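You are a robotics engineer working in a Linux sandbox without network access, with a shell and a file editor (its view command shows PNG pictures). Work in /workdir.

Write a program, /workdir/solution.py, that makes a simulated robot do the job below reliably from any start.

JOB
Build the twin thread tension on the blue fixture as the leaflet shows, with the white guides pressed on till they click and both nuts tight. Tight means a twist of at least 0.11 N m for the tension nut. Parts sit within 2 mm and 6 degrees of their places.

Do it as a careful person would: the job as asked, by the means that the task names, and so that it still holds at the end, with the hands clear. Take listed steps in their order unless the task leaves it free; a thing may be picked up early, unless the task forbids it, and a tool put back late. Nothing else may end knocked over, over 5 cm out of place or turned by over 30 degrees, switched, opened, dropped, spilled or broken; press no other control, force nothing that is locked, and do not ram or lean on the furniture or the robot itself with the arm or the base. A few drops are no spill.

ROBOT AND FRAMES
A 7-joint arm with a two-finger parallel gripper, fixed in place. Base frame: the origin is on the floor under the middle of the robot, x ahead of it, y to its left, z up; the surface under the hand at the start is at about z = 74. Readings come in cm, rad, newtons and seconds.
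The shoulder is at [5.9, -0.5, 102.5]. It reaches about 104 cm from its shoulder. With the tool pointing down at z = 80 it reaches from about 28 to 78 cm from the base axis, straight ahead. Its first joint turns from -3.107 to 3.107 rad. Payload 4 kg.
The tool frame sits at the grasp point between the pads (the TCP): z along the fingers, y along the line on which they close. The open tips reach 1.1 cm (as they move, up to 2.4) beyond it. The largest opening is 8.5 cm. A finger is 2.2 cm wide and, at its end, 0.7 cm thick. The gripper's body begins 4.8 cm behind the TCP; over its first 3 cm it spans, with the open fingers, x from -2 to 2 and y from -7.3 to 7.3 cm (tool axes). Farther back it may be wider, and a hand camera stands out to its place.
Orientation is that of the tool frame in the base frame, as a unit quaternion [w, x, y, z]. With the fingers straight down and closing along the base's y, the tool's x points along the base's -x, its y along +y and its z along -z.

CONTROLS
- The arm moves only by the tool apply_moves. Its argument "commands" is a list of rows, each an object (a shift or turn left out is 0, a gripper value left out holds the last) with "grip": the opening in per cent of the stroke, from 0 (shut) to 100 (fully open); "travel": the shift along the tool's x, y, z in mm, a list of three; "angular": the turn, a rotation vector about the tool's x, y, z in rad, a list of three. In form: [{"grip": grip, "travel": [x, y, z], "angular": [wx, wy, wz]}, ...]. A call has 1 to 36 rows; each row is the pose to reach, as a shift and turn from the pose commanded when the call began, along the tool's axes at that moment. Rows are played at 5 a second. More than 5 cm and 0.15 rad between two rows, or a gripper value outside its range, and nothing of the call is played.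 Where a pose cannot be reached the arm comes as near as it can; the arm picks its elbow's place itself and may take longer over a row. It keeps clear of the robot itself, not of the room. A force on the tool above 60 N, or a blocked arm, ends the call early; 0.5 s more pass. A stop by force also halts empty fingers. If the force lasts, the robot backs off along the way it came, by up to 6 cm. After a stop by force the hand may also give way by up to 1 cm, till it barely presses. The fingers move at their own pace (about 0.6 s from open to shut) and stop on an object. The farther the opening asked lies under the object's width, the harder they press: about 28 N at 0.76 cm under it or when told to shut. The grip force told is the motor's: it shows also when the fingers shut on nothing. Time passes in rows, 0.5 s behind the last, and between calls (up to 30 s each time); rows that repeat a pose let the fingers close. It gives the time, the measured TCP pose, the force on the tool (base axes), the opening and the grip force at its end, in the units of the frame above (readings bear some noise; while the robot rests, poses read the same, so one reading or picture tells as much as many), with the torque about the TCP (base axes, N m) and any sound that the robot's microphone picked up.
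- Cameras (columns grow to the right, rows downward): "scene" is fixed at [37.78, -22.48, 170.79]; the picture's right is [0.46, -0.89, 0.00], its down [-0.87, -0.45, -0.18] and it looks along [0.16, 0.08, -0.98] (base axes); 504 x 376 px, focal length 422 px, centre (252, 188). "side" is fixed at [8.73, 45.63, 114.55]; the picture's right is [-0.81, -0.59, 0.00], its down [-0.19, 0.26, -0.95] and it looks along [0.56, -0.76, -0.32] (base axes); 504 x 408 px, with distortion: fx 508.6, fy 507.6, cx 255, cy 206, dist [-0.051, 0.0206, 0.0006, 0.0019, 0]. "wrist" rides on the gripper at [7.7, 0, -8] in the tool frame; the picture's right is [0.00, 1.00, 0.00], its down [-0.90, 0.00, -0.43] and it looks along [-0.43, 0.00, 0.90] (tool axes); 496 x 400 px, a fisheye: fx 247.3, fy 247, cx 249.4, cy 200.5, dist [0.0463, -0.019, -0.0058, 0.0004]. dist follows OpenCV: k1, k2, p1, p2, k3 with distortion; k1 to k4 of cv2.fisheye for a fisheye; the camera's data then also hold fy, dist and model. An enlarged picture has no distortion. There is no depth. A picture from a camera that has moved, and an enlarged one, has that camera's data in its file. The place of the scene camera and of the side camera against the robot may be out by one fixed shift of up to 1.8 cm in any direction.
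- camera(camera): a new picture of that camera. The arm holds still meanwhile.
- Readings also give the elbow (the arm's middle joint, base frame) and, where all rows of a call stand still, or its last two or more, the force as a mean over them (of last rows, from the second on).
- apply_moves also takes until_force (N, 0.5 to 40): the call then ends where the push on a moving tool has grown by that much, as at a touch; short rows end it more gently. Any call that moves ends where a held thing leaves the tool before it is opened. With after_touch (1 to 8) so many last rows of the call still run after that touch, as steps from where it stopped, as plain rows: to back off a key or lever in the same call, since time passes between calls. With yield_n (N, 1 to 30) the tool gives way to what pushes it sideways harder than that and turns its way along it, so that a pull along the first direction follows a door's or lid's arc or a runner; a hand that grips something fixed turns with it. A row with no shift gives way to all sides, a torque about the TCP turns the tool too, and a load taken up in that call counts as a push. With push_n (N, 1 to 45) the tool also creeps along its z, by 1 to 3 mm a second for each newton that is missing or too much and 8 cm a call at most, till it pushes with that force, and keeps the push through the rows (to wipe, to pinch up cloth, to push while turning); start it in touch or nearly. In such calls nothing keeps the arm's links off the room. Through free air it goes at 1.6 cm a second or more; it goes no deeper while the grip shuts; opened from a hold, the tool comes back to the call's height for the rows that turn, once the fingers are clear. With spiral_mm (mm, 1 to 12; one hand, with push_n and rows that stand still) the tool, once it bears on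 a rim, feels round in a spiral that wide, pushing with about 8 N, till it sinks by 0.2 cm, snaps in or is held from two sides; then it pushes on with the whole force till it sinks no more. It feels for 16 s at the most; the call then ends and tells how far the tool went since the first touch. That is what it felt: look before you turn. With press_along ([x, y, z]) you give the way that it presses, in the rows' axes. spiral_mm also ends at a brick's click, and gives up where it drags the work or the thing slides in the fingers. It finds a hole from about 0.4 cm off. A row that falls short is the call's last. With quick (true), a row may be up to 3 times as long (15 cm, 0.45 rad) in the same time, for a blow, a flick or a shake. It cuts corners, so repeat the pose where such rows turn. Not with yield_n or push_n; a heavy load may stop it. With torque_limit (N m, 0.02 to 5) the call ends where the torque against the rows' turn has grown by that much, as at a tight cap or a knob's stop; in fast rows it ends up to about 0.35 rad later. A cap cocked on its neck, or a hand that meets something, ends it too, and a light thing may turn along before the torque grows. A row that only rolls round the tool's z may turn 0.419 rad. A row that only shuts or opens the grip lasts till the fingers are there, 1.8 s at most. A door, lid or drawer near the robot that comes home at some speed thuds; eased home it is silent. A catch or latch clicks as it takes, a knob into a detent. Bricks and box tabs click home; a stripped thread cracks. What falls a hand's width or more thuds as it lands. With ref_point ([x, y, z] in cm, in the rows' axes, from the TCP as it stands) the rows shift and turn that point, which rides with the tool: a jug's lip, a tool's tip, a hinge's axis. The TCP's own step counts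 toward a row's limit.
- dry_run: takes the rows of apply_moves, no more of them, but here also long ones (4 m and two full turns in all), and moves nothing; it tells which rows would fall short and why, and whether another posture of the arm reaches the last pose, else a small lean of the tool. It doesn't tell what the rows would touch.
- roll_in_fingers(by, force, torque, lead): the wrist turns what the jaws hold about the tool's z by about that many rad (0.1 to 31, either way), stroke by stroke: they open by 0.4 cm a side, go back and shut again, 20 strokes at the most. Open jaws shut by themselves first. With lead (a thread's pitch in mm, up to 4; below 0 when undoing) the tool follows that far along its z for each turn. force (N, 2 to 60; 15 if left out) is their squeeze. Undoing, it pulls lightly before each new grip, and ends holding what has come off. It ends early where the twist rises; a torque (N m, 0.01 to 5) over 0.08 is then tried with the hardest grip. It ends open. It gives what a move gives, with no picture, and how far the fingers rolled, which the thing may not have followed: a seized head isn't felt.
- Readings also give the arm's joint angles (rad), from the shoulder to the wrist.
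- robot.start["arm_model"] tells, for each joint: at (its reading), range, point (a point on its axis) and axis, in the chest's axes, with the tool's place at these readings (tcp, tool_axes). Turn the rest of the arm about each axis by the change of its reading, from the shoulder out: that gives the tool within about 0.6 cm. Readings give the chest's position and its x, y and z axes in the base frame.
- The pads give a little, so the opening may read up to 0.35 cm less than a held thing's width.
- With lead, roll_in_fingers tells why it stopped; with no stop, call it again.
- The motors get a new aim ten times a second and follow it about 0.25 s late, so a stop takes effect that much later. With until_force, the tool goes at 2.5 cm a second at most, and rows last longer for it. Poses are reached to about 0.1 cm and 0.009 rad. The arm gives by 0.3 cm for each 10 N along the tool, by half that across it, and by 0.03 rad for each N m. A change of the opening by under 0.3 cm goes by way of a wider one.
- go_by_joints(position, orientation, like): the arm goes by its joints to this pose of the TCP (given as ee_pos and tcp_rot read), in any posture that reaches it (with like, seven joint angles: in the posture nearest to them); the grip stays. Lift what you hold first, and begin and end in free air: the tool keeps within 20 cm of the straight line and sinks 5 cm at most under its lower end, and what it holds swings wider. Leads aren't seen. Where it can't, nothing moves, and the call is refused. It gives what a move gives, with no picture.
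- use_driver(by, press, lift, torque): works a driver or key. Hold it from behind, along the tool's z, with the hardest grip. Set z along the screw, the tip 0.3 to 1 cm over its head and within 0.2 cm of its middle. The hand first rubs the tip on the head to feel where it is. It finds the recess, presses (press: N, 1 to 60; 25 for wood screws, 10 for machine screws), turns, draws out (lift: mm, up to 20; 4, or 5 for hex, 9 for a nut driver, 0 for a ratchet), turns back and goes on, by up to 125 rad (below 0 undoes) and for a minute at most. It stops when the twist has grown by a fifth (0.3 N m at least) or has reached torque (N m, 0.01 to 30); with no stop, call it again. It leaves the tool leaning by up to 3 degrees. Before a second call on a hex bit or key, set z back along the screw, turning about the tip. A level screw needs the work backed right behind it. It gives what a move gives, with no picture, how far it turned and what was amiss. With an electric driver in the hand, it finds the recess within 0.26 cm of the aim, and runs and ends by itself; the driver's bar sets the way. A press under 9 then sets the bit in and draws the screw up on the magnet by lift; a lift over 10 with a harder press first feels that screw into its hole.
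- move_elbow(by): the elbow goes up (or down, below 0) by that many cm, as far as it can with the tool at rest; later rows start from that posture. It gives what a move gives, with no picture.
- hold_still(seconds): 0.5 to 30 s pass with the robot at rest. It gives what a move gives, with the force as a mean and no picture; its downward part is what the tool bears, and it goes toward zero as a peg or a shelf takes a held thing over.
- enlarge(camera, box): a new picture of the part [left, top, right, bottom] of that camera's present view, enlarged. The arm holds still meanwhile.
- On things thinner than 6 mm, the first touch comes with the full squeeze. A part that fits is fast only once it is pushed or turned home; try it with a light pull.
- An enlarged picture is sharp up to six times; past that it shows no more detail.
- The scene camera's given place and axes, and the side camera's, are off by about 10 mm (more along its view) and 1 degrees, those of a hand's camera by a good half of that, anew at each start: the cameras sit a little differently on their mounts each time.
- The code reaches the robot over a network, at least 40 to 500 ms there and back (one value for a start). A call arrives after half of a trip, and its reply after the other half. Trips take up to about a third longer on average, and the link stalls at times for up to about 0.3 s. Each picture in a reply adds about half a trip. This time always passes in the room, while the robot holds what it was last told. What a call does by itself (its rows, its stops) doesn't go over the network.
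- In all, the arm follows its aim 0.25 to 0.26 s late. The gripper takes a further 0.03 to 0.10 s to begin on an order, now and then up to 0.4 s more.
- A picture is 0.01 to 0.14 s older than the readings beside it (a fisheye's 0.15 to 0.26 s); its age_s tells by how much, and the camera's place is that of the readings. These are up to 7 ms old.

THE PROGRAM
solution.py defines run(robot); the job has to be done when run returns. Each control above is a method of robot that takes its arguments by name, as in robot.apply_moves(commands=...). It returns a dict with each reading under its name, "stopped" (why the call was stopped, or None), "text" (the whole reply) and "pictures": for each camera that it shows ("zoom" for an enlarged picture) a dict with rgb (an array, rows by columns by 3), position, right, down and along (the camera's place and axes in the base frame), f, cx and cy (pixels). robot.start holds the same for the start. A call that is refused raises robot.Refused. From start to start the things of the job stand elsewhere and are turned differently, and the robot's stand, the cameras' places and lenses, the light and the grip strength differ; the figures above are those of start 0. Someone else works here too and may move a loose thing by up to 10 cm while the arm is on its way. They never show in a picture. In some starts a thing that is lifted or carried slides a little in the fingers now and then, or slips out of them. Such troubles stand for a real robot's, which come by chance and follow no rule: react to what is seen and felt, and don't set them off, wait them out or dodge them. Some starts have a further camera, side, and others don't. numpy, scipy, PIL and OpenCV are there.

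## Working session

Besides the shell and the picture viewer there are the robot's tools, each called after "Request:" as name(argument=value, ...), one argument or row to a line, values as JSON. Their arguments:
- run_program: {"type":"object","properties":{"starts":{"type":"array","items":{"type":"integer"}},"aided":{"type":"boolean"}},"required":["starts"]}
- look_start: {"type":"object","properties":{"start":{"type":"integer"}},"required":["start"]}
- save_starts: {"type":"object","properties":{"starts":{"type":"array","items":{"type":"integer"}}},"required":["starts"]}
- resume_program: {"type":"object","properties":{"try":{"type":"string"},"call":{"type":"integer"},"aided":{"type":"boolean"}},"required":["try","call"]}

Start 0 reads:
time_s: 0.0
ee_pos: [40.24, -22.25, 109.21]
tcp_rot: [0.0, 0.0, 1.0, 0.0]
ft_force: [0.2, 0.1, 0.2]
torque: [-0.01, 0.0, -0.02]
grip_width: 8.51
finger_force: 0.1
joint angles: [-0.164, 0.241, 0.548, 1.461, -0.126, 1.475, -2.429]
elbow: [16.24, -2.61, 143.47]
chest position: [0.0, 0.01, 102.48]
chest axes: [[1.0, -0.0002, 0.0], [0.0002, 1.0, 0.0], [0.0, 0.0, 1.0]]
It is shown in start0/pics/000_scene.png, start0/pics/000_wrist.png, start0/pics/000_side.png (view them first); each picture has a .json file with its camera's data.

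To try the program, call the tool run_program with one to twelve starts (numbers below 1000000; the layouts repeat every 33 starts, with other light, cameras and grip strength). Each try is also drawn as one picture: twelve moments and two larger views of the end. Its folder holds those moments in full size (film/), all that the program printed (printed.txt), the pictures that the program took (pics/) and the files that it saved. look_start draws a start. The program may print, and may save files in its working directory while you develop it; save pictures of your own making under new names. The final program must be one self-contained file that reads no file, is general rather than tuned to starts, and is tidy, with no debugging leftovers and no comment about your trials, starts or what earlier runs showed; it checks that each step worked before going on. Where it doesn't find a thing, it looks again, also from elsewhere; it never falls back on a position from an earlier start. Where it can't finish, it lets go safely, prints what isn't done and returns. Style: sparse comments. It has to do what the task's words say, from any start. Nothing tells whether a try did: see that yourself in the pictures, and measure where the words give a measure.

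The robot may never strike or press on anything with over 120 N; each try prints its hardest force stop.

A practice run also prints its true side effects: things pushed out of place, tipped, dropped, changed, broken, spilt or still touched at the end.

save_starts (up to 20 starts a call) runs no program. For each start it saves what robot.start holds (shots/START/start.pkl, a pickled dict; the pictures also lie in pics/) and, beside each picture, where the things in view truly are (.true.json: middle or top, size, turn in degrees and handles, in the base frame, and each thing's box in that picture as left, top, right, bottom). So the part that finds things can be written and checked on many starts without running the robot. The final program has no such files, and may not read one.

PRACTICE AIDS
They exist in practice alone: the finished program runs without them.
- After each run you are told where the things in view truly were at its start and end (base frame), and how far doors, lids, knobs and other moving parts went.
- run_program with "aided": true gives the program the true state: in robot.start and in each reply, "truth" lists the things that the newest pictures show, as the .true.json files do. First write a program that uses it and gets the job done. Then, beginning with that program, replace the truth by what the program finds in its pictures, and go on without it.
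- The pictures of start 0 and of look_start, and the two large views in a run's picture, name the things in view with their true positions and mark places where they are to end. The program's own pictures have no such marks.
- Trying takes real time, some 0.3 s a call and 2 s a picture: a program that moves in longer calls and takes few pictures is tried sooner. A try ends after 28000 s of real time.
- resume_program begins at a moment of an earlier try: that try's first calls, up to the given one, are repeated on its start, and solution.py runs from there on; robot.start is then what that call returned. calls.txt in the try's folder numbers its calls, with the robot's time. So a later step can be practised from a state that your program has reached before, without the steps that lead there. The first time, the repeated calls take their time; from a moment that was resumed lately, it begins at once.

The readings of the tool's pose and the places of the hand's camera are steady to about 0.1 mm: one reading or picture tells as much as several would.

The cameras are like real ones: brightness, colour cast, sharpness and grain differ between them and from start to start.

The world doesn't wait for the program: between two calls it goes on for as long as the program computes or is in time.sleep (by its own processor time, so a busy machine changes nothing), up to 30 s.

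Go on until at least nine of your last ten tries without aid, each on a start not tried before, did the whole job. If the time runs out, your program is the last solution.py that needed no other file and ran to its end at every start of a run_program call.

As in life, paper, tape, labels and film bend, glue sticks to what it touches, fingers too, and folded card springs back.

```bash
cd /workdir; ls -laR . | head -50; cat start0/pics/*.json; nproc; free -g; python3 -c "import cv2, scipy, numpy; print(cv2.__version__, scipy.__version__, numpy.__version__)"; pip list 2>/dev/null
```

```text
.:
total 16
drwxr-xr-x  4 agent agent 4096 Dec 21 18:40 .
drwxr-xr-x 22 root  root  4096 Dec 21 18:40 ..
drwxr-xr-x  2 agent agent 4096 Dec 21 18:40 pics
drwxr-xr-x  3 agent agent 4096 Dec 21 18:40 start0

./pics:
total 8
drwxr-xr-x 2 agent agent 4096 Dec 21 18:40 .
drwxr-xr-x 4 agent agent 4096 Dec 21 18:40 ..

./start0:
total 12
drwxr-xr-x 3 agent agent 4096 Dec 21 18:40 .
drwxr-xr-x 4 agent agent 4096 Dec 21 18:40 ..
drwxr-xr-x 2 agent agent 4096 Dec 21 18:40 pics

./start0/pics:
total 808
drwxr-xr-x 2 agent agent   4096 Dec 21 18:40 .
drwxr-xr-x 3 agent agent   4096 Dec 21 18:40 ..
-rw-r--r-- 1 agent agent    196 Jan  1  1970 000_scene.json
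-rw-r--r-- 1 agent agent 273944 Jan  1  1970 000_scene.png
-rw-r--r-- 1 agent agent    272 Jan  1  1970 000_side.json
-rw-r--r-- 1 agent agent 273848 Jan  1  1970 000_side.png
-rw-r--r-- 1 agent agent    269 Jan  1  1970 000_wrist.json
-rw-r--r-- 1 agent agent 255354 Jan  1  1970 000_wrist.png
{"position": [37.78, -22.48, 170.79], "right": [0.4603, -0.8878, 0.0], "down": [-0.8726, -0.4524, -0.1843], "along": [0.1636, 0.0848, -0.9829], "f": 422.4, "cx": 252.0, "cy": 188.0, "age_s": 0.12}{"position": [8.73, 45.63, 114.55], "right": [-0.8071, -0.5905, 0.0], "down": [-0.1888, 0.258, -0.9475], "along": [0.5595, -0.7647, -0.3197], "f": 508.6, "cx": 255.0, "cy": 206.0, "fy": 507.6, "dist": [-0.051, 0.0206, 0.0006, 0.0019, 0], "model": "radial", "age_s": 0.111}{"position": [32.56, -22.28, 117.17], "right": [0.001, 1.0, 0.0017], "down": [0.9035, -0.0016, 0.4285], "along": [0.4285, 0.0011, -0.9035], "f": 247.3, "cx": 249.4, "cy": 200.5, "fy": 247.0, "dist": [0.0463, -0.019, -0.0058, 0.0004], "model": "fisheye", "age_s": 0.216}2
               total        used        free      shared  buff/cache   available
Mem:               3           0           3           0           0           3
Swap:              0           0           0
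4.12.0 1.16.1 2.3.5
```

View /workdir/start0/pics/000_scene.png

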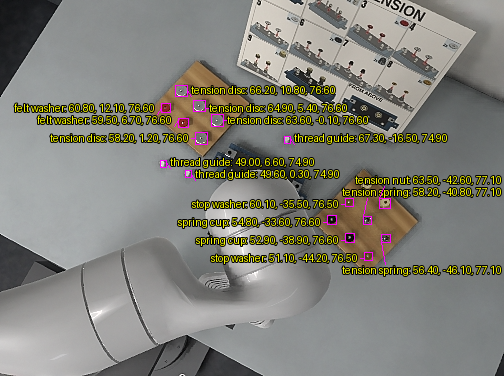

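View /workdir/start0/pics/000_wrist.png

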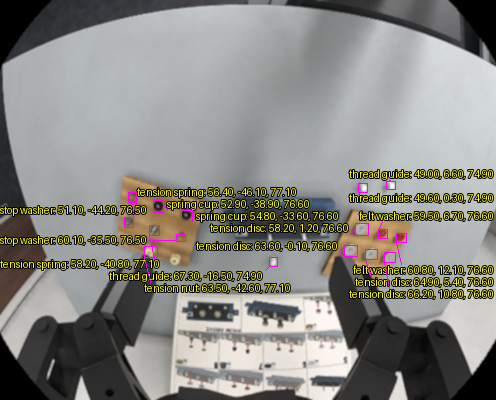

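View /workdir/start0/pics/000_side.png

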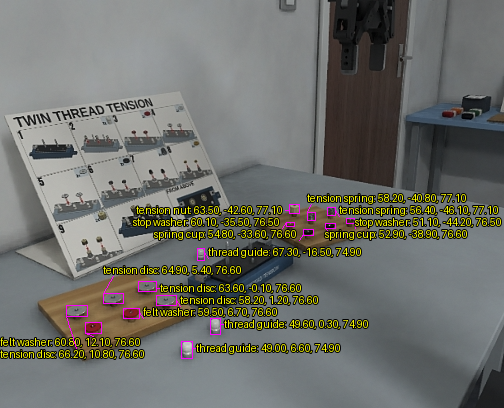

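Request:
save_starts(
  starts=[0,1,2,3,4,5,6,7,8,9,10,11],
)

```text
shots/0: start.pkl, pics/000_scene.true.json, pics/000_wrist.true.json, pics/000_side.true.json
shots/1: start.pkl, pics/000_scene.true.json, pics/000_wrist.true.json, pics/000_side.true.json
shots/2: start.pkl, pics/000_scene.true.json, pics/000_wrist.true.json, pics/000_side.true.json
shots/3: start.pkl, pics/000_scene.true.json, pics/000_wrist.true.json, pics/000_side.true.json
shots/4: start.pkl, pics/000_scene.true.json, pics/000_wrist.true.json, pics/000_side.true.json
shots/5: start.pkl, pics/000_scene.true.json, pics/000_wrist.true.json, pics/000_side.true.json
shots/6: start.pkl, pics/000_scene.true.json, pics/000_wrist.true.json, pics/000_side.true.json
shots/7: start.pkl, pics/000_scene.true.json, pics/000_wrist.true.json, pics/000_side.true.json
shots/8: start.pkl, pics/000_scene.true.json, pics/000_wrist.true.json, pics/000_side.true.json
shots/9: start.pkl, pics/000_scene.true.json, pics/000_wrist.true.json, pics/000_side.true.json
shots/10: start.pkl, pics/000_scene.true.json, pics/000_wrist.true.json, pics/000_side.true.json
shots/11: start.pkl, pics/000_scene.true.json, pics/000_wrist.true.json, pics/000_side.true.json
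```

```bash
cd /workdir; cat > solution.py <<'EOF'
import numpy as np, pickle
def run(robot):
    s = robot.start
    print({k:(v if k not in ('pictures',) else list(v)) for k,v in s.items()})
    for cam,box in [('side',[0,80,250,280]),('side',[0,100,100,180]),('side',[80,95,180,175]),('side',[10,160,110,240]),('side',[100,140,200,220]),('side',[40,200,140,280]),('side',[120,180,220,260]),('side',[190,220,310,300]),
                    ('scene',[230,0,480,150]),('scene',[235,0,335,75]),('scene',[300,0,400,75]),('scene',[370,10,470,85]),('scene',[240,50,340,125]),('scene',[320,65,420,140]),('scene',[140,55,245,160]),('scene',[310,165,425,270])]:
        r = robot.enlarge(camera=cam, box=box)
    print(r['text'])
    print({k:v for k,v in r['pictures']['zoom'].items() if k!='rgb'}, r['pictures']['zoom']['rgb'].shape)
EOF
```

```text
(no output)
```

Request:
run_program(
  starts=[0],
  aided=true,
)

```text
start 0: the program ran to its end; ended at 3 s after 16 calls; force stops 0; side effects: none; picture: runs/002_start0/film.png
truly, at the start (base frame, cm): felt washer middle [59.5, 6.7, 76.6], turned -104.0 degrees; felt washer middle [60.8, 12.1, 76.6], turned -104.0 degrees; tension disc middle [63.6, -0.1, 76.6], turned -104.0 degrees; tension disc middle [64.9, 5.4, 76.6], turned -104.0 degrees; tension disc middle [66.2, 10.8, 76.6], turned -104.0 degrees; tension disc middle [58.2, 1.2, 76.6], turned -104.0 degrees; spring cup middle [52.9, -38.9, 76.6], turned -109.0 degrees; spring cup middle [54.8, -33.6, 76.6], turned -109.0 degrees; tension spring middle [56.4, -46.1, 77.1], turned -109.0 degrees; tension spring middle [58.2, -40.8, 77.1], turned -109.0 degrees; stop washer middle [60.1, -35.5, 76.5], turned -109.0 degrees; stop washer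 middle [51.1, -44.2, 76.5], turned -109.0 degrees; thread guide middle [49.0, 6.6, 74.9], turned -50.0 degrees; thread guide middle [49.6, 0.3, 74.9], turned -4.0 degrees; thread guide middle [67.3, -16.5, 74.9], turned -156.0 degrees; tension nut middle [63.5, -42.6, 77.1], turned -109.0 degrees
truly, at the end (base frame, cm): felt washer middle [59.5, 6.7, 76.6], turned -104.0 degrees; felt washer middle [60.8, 12.1, 76.6], turned -104.0 degrees; tension disc middle [63.6, -0.1, 76.6], turned -104.0 degrees; tension disc middle [64.9, 5.4, 76.6], turned -104.0 degrees; tension disc middle [66.2, 10.8, 76.6], turned -104.0 degrees; tension disc middle [58.2, 1.2, 76.6], turned -104.0 degrees; spring cup middle [52.9, -38.9, 76.6], turned -109.0 degrees; spring cup middle [54.8, -33.6, 76.6], turned -109.0 degrees; tension spring middle [56.4, -46.1, 77.1], turned -109.0 degrees; tension spring middle [58.2, -40.8, 77.1], turned -109.0 degrees; stop washer middle [60.1, -35.5, 76.5], turned -109.0 degrees; stop washer middle [51.1, -44.2, 76.5], turned -109.0 degrees; thread guide middle [49.0, 6.6, 74.9], turned -50.0 degrees; thread guide middle [49.6, 0.3, 74.9], turned -4.0 degrees; thread guide middle [67.3, -16.5, 74.9], turned -156.0 degrees; tension nut middle [63.5, -42.6, 77.1], turned -109.0 degrees
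 'tilt': 0, 'foot_top_z': [76.4, 76.7]}, {'name': 'spring cup', 'centre': [52.9, -38.9, 76.6], 'size': [2.0, 1.9, 0.5], 'yaw': -109.0, 'tilt': 0, 'foot_top_z': [76.4, 76.9]}, {'name': 'spring cup', 'centre': [54.8, -33.6, 76.6], 'size': [2.0, 1.9, 0.5], 'yaw': -109.0, 'tilt': 0, 'foot_top_z': [76.4, 76.9]}, {'name': 'tension spring', 'centre': [56.4, -46.1, 77.1], 'size': [1.8, 1.7, 1.4], 'yaw': -109.0, 'tilt': 0, 'foot_top_z': [76.4, 77.8]}, {'name': 'tension spring', 'centre': [58.2, -40.8, 77.1], 'size': [1.8, 1.7, 1.4], 'yaw': -109.0, 'tilt': 0, 'foot_top_z': [76.4, 77.8]}, {'name': 'stop washer', 'centre': [60.1, -35.5, 76.5], 'size': [1.7, 1.6, 0.3], 'yaw': -109.0, 'tilt': 0, 'foot_top_z': [76.4, 76.7]}, {'name': 'stop washer', 'centre': [51.1, -44.2, 76.5], 'size': [1.7, 1.6, 0.3], 'yaw': -109.0, 'tilt': 0, 'foot_top_z': [76.4, 76.7]}, {'name': 'thread guide', 'centre': [49.0, 6.6, 74.9], 'size': [1.3, 1.3, 1.8], 'yaw': -50.0, 'tilt': 0, 'foot_top_z': [74.0, 75.8]}, {'name': 'thread guide', 'centre': [49.6, 0.3, 74.9], 'size': [1.3, 1.3, 1.8], 'yaw': -4.0, 'tilt': 0, 'foot_top_z': [74.0, 75.8]}, {'name': 'thread guide', 'centre': [67.3, -16.5, 74.9], 'size': [1.3, 1.3, 1.8], 'yaw': -156.0, 'tilt': 0, 'foot_top_z': [74.0, 75.8]}, {'name': 'tension nut', 'centre': [63.5, -42.6, 77.1], 'size': [2.2, 2.2, 1.4], 'yaw': -109.0, 'tilt': 0, 'foot_top_z': [76.4, 77.7]}], 'pictures': ['scene', 'wrist', 'side'], 'arm_model': {'at': [-0.16441, 0.24086, 0.54838, 1.46119, -0.12531, 1.47445, -2.42985], 'range': [[-3.05433, 3.05433], [-2.19911, 2.19911], [-3.05433, 3.05433], [0.03491, 2.53073], [-3.05433, 3.05433], [-2.04204, 2.04204], [-3.05433, 3.05433]], 'point': [[6.0, 0.0, -12.84], [5.91, -0.53, 0.0], [10.76, -1.98, 20.43], [16.12, -2.32, 40.78], [32.23, -15.39, 38.7], [40.22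, -22.27, 37.68], [40.24, -22.25, 20.94]], 'axis': [[0.0, 0.0, 1.0], [0.1637, 0.9865, 0.0], [-0.2353, 0.0391, -0.9711], [0.6391, 0.759, -0.1244], [-0.7535, 0.6503, 0.0961], [0.6534, 0.757, 0.0001], [-0.0001, -0.0001, 1.0]], 'slides': [False, False, False, False, False, False, False], 'tcp': [40.24, -22.25, 6.73], 'tool_axes': [[-1.0, 0.0003, -0.0001], [0.0003, 1.0, 0.0001], [0.0001, 0.0001, -1.0]]}}
3.58 times; it has an f, cx and cy of its own
{'position': array([ 37.78, -22.48, 170.79]), 'right': array([ 0.4603, -0.8878,  0.    ]), 'down': array([-0.8726, -0.4524, -0.1843]), 'along': array([ 0.1636,  0.0848, -0.9829]), 'f': 1512.5, 'cx': -161.6, 'cy': 82.4, 'age_s': 0.126} (376, 504, 3)
```

```bash
cd /workdir; ls -R runs/002_start0 | head -60; cat runs/002_start0/printed.txt | head -c 5000; cat runs/002_start0/calls.txt; cat shots/0/pics/000_scene.true.json | head -c 1500
```

```text
runs/002_start0:
calls.txt
film
film.png
pics
printed.txt
solution.py

runs/002_start0/film:
00_0s.png
01_0s.png
02_0s.png
03_0s.png
04_0s.png
05_0s.png
06_3s.png
07_3s.png
08_3s.png
09_3s.png
10_3s.png
11_3s.png

runs/002_start0/pics:
000_scene.json
000_scene.png
000_side.json
000_side.png
000_wrist.json
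000_wrist.png
001_zoom.json
001_zoom.png
002_zoom.json
002_zoom.png
003_zoom.json
003_zoom.png
004_zoom.json
004_zoom.png
005_zoom.json
005_zoom.png
006_zoom.json
006_zoom.png
007_zoom.json
007_zoom.png
008_zoom.json
008_zoom.png
009_zoom.json
009_zoom.png
010_zoom.json
010_zoom.png
011_zoom.json
011_zoom.png
012_zoom.json
012_zoom.png
013_zoom.json
013_zoom.png
014_zoom.json
014_zoom.png
015_zoom.json
015_zoom.png
016_zoom.json
{'stopped': None, 'text': 'time_s: 0.0\nee_pos: [40.24, -22.25, 109.21]\ntcp_rot: [0.0, 0.0, 1.0, 0.0]\nft_force: [0.2, 0.1, 0.2]\ntorque: [-0.01, 0.0, -0.02]\ngrip_width: 8.51\nfinger_force: 0.1\njoint angles: [-0.164, 0.241, 0.548, 1.461, -0.126, 1.475, -2.429]\nelbow: [16.24, -2.61, 143.47]\nchest position: [0.0, 0.01, 102.48]\nchest axes: [[1.0, -0.0002, 0.0], [0.0002, 1.0, 0.0], [0.0, 0.0, 1.0]]', 'time_s': 0.0, 'ee_pos': [40.24, -22.25, 109.21], 'tcp_rot': [0.0, 0.0, 1.0, 0.0], 'ft_force': [0.2, 0.1, 0.2], 'torque': [-0.01, 0.0, -0.02], 'grip_width': 8.51, 'finger_force': 0.1, 'joint angles': [-0.164, 0.241, 0.548, 1.461, -0.126, 1.475, -2.429], 'elbow': [16.24, -2.61, 143.47], 'chest position': [0.0, 0.01, 102.48], 'chest axes': [[1.0, -0.0002, 0.0], [0.0002, 1.0, 0.0], [0.0, 0.0, 1.0]], 'truth': [{'name': 'felt washer', 'centre': [59.5, 6.7, 76.6], 'size': [2.1, 2.0, 0.4], 'yaw': -104.0, 'tilt': 0, 'foot_top_z': [76.4, 76.7]}, {'name': 'felt washer', 'centre': [60.8, 12.1, 76.6], 'size': [2.1, 2.0, 0.4], 'yaw': -104.0, 'tilt': 0, 'foot_top_z': [76.4, 76.7]}, {'name': 'tension disc', 'centre': [63.6, -0.1, 76.6], 'size': [2.8, 2.7, 0.3], 'yaw': -104.0, 'tilt': 0, 'foot_top_z': [76.4, 76.7]}, {'name': 'tension disc', 'centre': [64.9, 5.4, 76.6], 'size': [2.8, 2.7, 0.3], 'yaw': -104.0, 'tilt': 0, 'foot_top_z': [76.4, 76.7]}, {'name': 'tension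 disc', 'centre': [66.2, 10.8, 76.6], 'size': [2.8, 2.7, 0.3], 'yaw': -104.0, 'tilt': 0, 'foot_top_z': [76.4, 76.7]}, {'name': 'tension disc', 'centre': [58.2, 1.2, 76.6], 'size': [2.8, 2.7, 0.3], 'yaw': -104.0, 'tilt': 0, 'foot_top_z': [76.4, 76.7]}, {'name': 'spring cup', 'centre': [52.9, -38.9, 76.6], 'size': [2.0, 1.9, 0.5], 'yaw': -109.0, 'tilt': 0, 'foot_top_z': [76.4, 76.9]}, {'name': 'spring cup', 'centre': [54.8, -33.6, 76.6], 'size': [2.0, 1.9, 0.5], 'yaw': -109.0, 'tilt': 0, 'foot_top_z': [76.4, 76.9]}, {'name': 'tension spring', 'centre': [56.4, -46.1, 77.1], 'size': [1.8, 1.7, 1.4], 'yaw': -109.0, 'tilt': 0, 'foot_top_z': [76.4, 77.8]}, {'name': 'tension spring', 'centre': [58.2, -40.8, 77.1], 'size': [1.8, 1.7, 1.4], 'yaw': -109.0, 'tilt': 0, 'foot_top_z': [76.4, 77.8]}, {'name': 'stop washer', 'centre': [60.1, -35.5, 76.5], 'size': [1.7, 1.6, 0.3], 'yaw': -109.0, 'tilt': 0, 'foot_top_z': [76.4, 76.7]}, {'name': 'stop washer', 'centre': [51.1, -44.2, 76.5], 'size': [1.7, 1.6, 0.3], 'yaw': -109.0, 'tilt': 0, 'foot_top_z': [76.4, 76.7]}, {'name': 'thread guide', 'centre': [49.0, 6.6, 74.9], 'size': [1.3, 1.3, 1.8], 'yaw': -50.0, 'tilt': 0, 'foot_top_z': [74.0, 75.8]}, {'name': 'thread guide', 'centre': [49.6, 0.3, 74.9], 'size': [1.3, 1.3, 1.8], 'yaw': -4.0, 'tilt': 0, 'foot_top_z': [74.0, 75.8]}, {'name': 'thread guide', 'centre': [67.3, -16.5, 74.9], 'size': [1.3, 1.3, 1.8], 'yaw': -156.0, 'tilt': 0, 'foot_top_z': [74.0, 75.8]}, {'name': 'tension nut', 'centre': [63.5, -42.6, 77.1], 'size': [2.2, 2.2, 1.4], 'yaw': -109.0, 'tilt': 0, 'foot_top_z': [76.4, 77.7]}], 'pictures': ['scene', 'wrist', 'side'], 'arm_model': {'at': [-0.16441, 0.24086, 0.54838, 1.46119, -0.12531, 1.47445, -2.42985], 'range': [[-3.05433, 3.05433], [-2.19911, 2.19911], [-3.05433, 3.05433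], [0.03491, 2.53073], [-3.05433, 3.05433], [-2.04204, 2.04204], [-3.05433, 3.05433]], 'point': [[6.0, 0.0, -12.84], [5.91, -0.53, 0.0], [10.76, -1.98, 20.43], [16.12, -2.32, 40.78], [32.23, -15.39, 38.7], [40.22, -22.27, 37.68], [40.24, -22.25, 20.94]], 'axis': [[0.0, 0.0, 1.0], [0.1637, 0.9865, 0.0], [-0.2353, 0.0391, -0.9711], [0.6391, 0.759, -0.1244], [-0.7535, 0.6503, 0.0961], [0.6534, 0.757, 0.0001], [-0.0001, -0.0001, 1.0]], 'slides': [False, False, False, False, False, False, False], 'tcp': [40.24, -22.25, 6.73], 'tool_axes': [[-1.0, 0.0003, -0.0001], [0.0003, 1.0, 0.0001], [0.0001, 0.0001, -1.0]]}}
3.58 times; it has an f, cx and cy of its own
{'position': array([ 37.78, -22.48, 170.79]), 'right': array([ 0.4603, -0.8878,  0.    ]), 'down': array([-0.8726, -0.4524, -0.1843]), 'along': array([ 0.1636,  0.0848, -0.9829]), 'f': 1512.5, 'cx': -161.6, 'cy': 82.4, 'age_s': 0.126} (376, 504, 3)
1 0.1 s enlarge
2 0.3 s enlarge
3 0.4 s enlarge
4 0.6 s enlarge
5 0.8 s enlarge
6 0.9 s enlarge
7 1.1 s enlarge
8 1.3 s enlarge
9 1.4 s enlarge
10 1.6 s enlarge
11 1.7 s enlarge
12 1.9 s enlarge
13 2.1 s enlarge
14 2.2 s enlarge
15 2.4 s enlarge
16 2.5 s enlarge
{"time_s": 0.0, "things": [{"name": "felt washer", "centre": [59.5, 6.7, 76.6], "size": [2.1, 2.0, 0.4], "yaw": -104.0, "tilt": 0, "foot_top_z": [76.4, 76.7], "box": [178, 118, 188, 127]}, {"name": "felt washer", "centre": [60.8, 12.1, 76.6], "size": [2.1, 2.0, 0.4], "yaw": -104.0, "tilt": 0, "foot_top_z": [76.4, 76.7], "box": [161, 103, 170, 112]}, {"name": "tension disc", "centre": [63.6, -0.1, 76.6], "size": [2.8, 2.7, 0.3], "yaw": -104.0, "tilt": 0, "foot_top_z": [76.4, 76.7], "box": [211, 114, 223, 126]}, {"name": "tension disc", "centre": [64.9, 5.4, 76.6], "size": [2.8, 2.7, 0.3], "yaw": -104.0, "tilt": 0, "foot_top_z":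 [76.4, 76.7], "box": [193, 100, 205, 111]}, {"name": "tension disc", "centre": [66.2, 10.8, 76.6], "size": [2.8, 2.7, 0.3], "yaw": -104.0, "tilt": 0, "foot_top_z": [76.4, 76.7], "box": [175, 85, 187, 96]}, {"name": "tension disc", "centre": [58.2, 1.2, 76.6], "size": [2.8, 2.7, 0.3], "yaw": -104.0, "tilt": 0, "foot_top_z": [76.4, 76.7], "box": [195, 132, 207, 144]}, {"name": "spring cup", "centre": [52.9, -38.9, 76.6], "size": [2.0, 1.9, 0.5], "yaw": -109.0, "tilt": 0, "foot_top_z": [76.4, 76.9], "box": [345, 233, 354, 242]}, {"name": "spring cup", "centre": [54.8, -33.6, 76.6], "size": [2.0, 1.9, 0.5], "yaw": -109.0, "tilt": 0, "foot_top_z": [76.4, 76.9], "box": [327, 215, 336, 224]}, {"name": "tension spring", "centre": [56.4, -46.1, 77.1], "size": [1.8, 1.7, 1.4], "yaw": -109.0, "tilt": 0, "foot_top_z": [76.4, 77.8], "box": [381, 234, 390, 242]}, {"n
```

```bash
cd /workdir; mkdir -p tmp; cat > mont.py <<'EOF'
import sys, cv2, numpy as np
def mont(files, out, cols=2, scale=1.0):
    ims=[cv2.imread(f) if isinstance(f,str) else f for f in files]
    h=max(i.shape[0] for i in ims); w=max(i.shape[1] for i in ims)
    rows=(len(ims)+cols-1)//cols
    M=np.zeros((rows*h,cols*w,3),np.uint8)
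    for k,i in enumerate(ims):
        M[(k//cols)*h:(k//cols)*h+i.shape[0],(k%cols)*w:(k%cols)*w+i.shape[1]]=i
    if scale!=1: M=cv2.resize(M,None,fx=scale,fy=scale,interpolation=cv2.INTER_CUBIC if scale>1 else cv2.INTER_AREA)
    cv2.imwrite(out,M)
if __name__=='__main__':
    mont(sys.argv[4:],sys.argv[1],int(sys.argv[2]),float(sys.argv[3]))
EOF
P=runs/002_start0/pics
python3 mont.py tmp/a.png 2 1.5 $P/00[1-4]_zoom.png; python3 mont.py tmp/b.png 2 1.5 $P/00[5-8]_zoom.png;python3 mont.py tmp/c.png 2 1.5 $P/009_zoom.png $P/01[0-2]_zoom.png; python3 mont.py tmp/d.png 2 1.5 $P/01[3-6]_zoom.png
```

```text
(no output)
```

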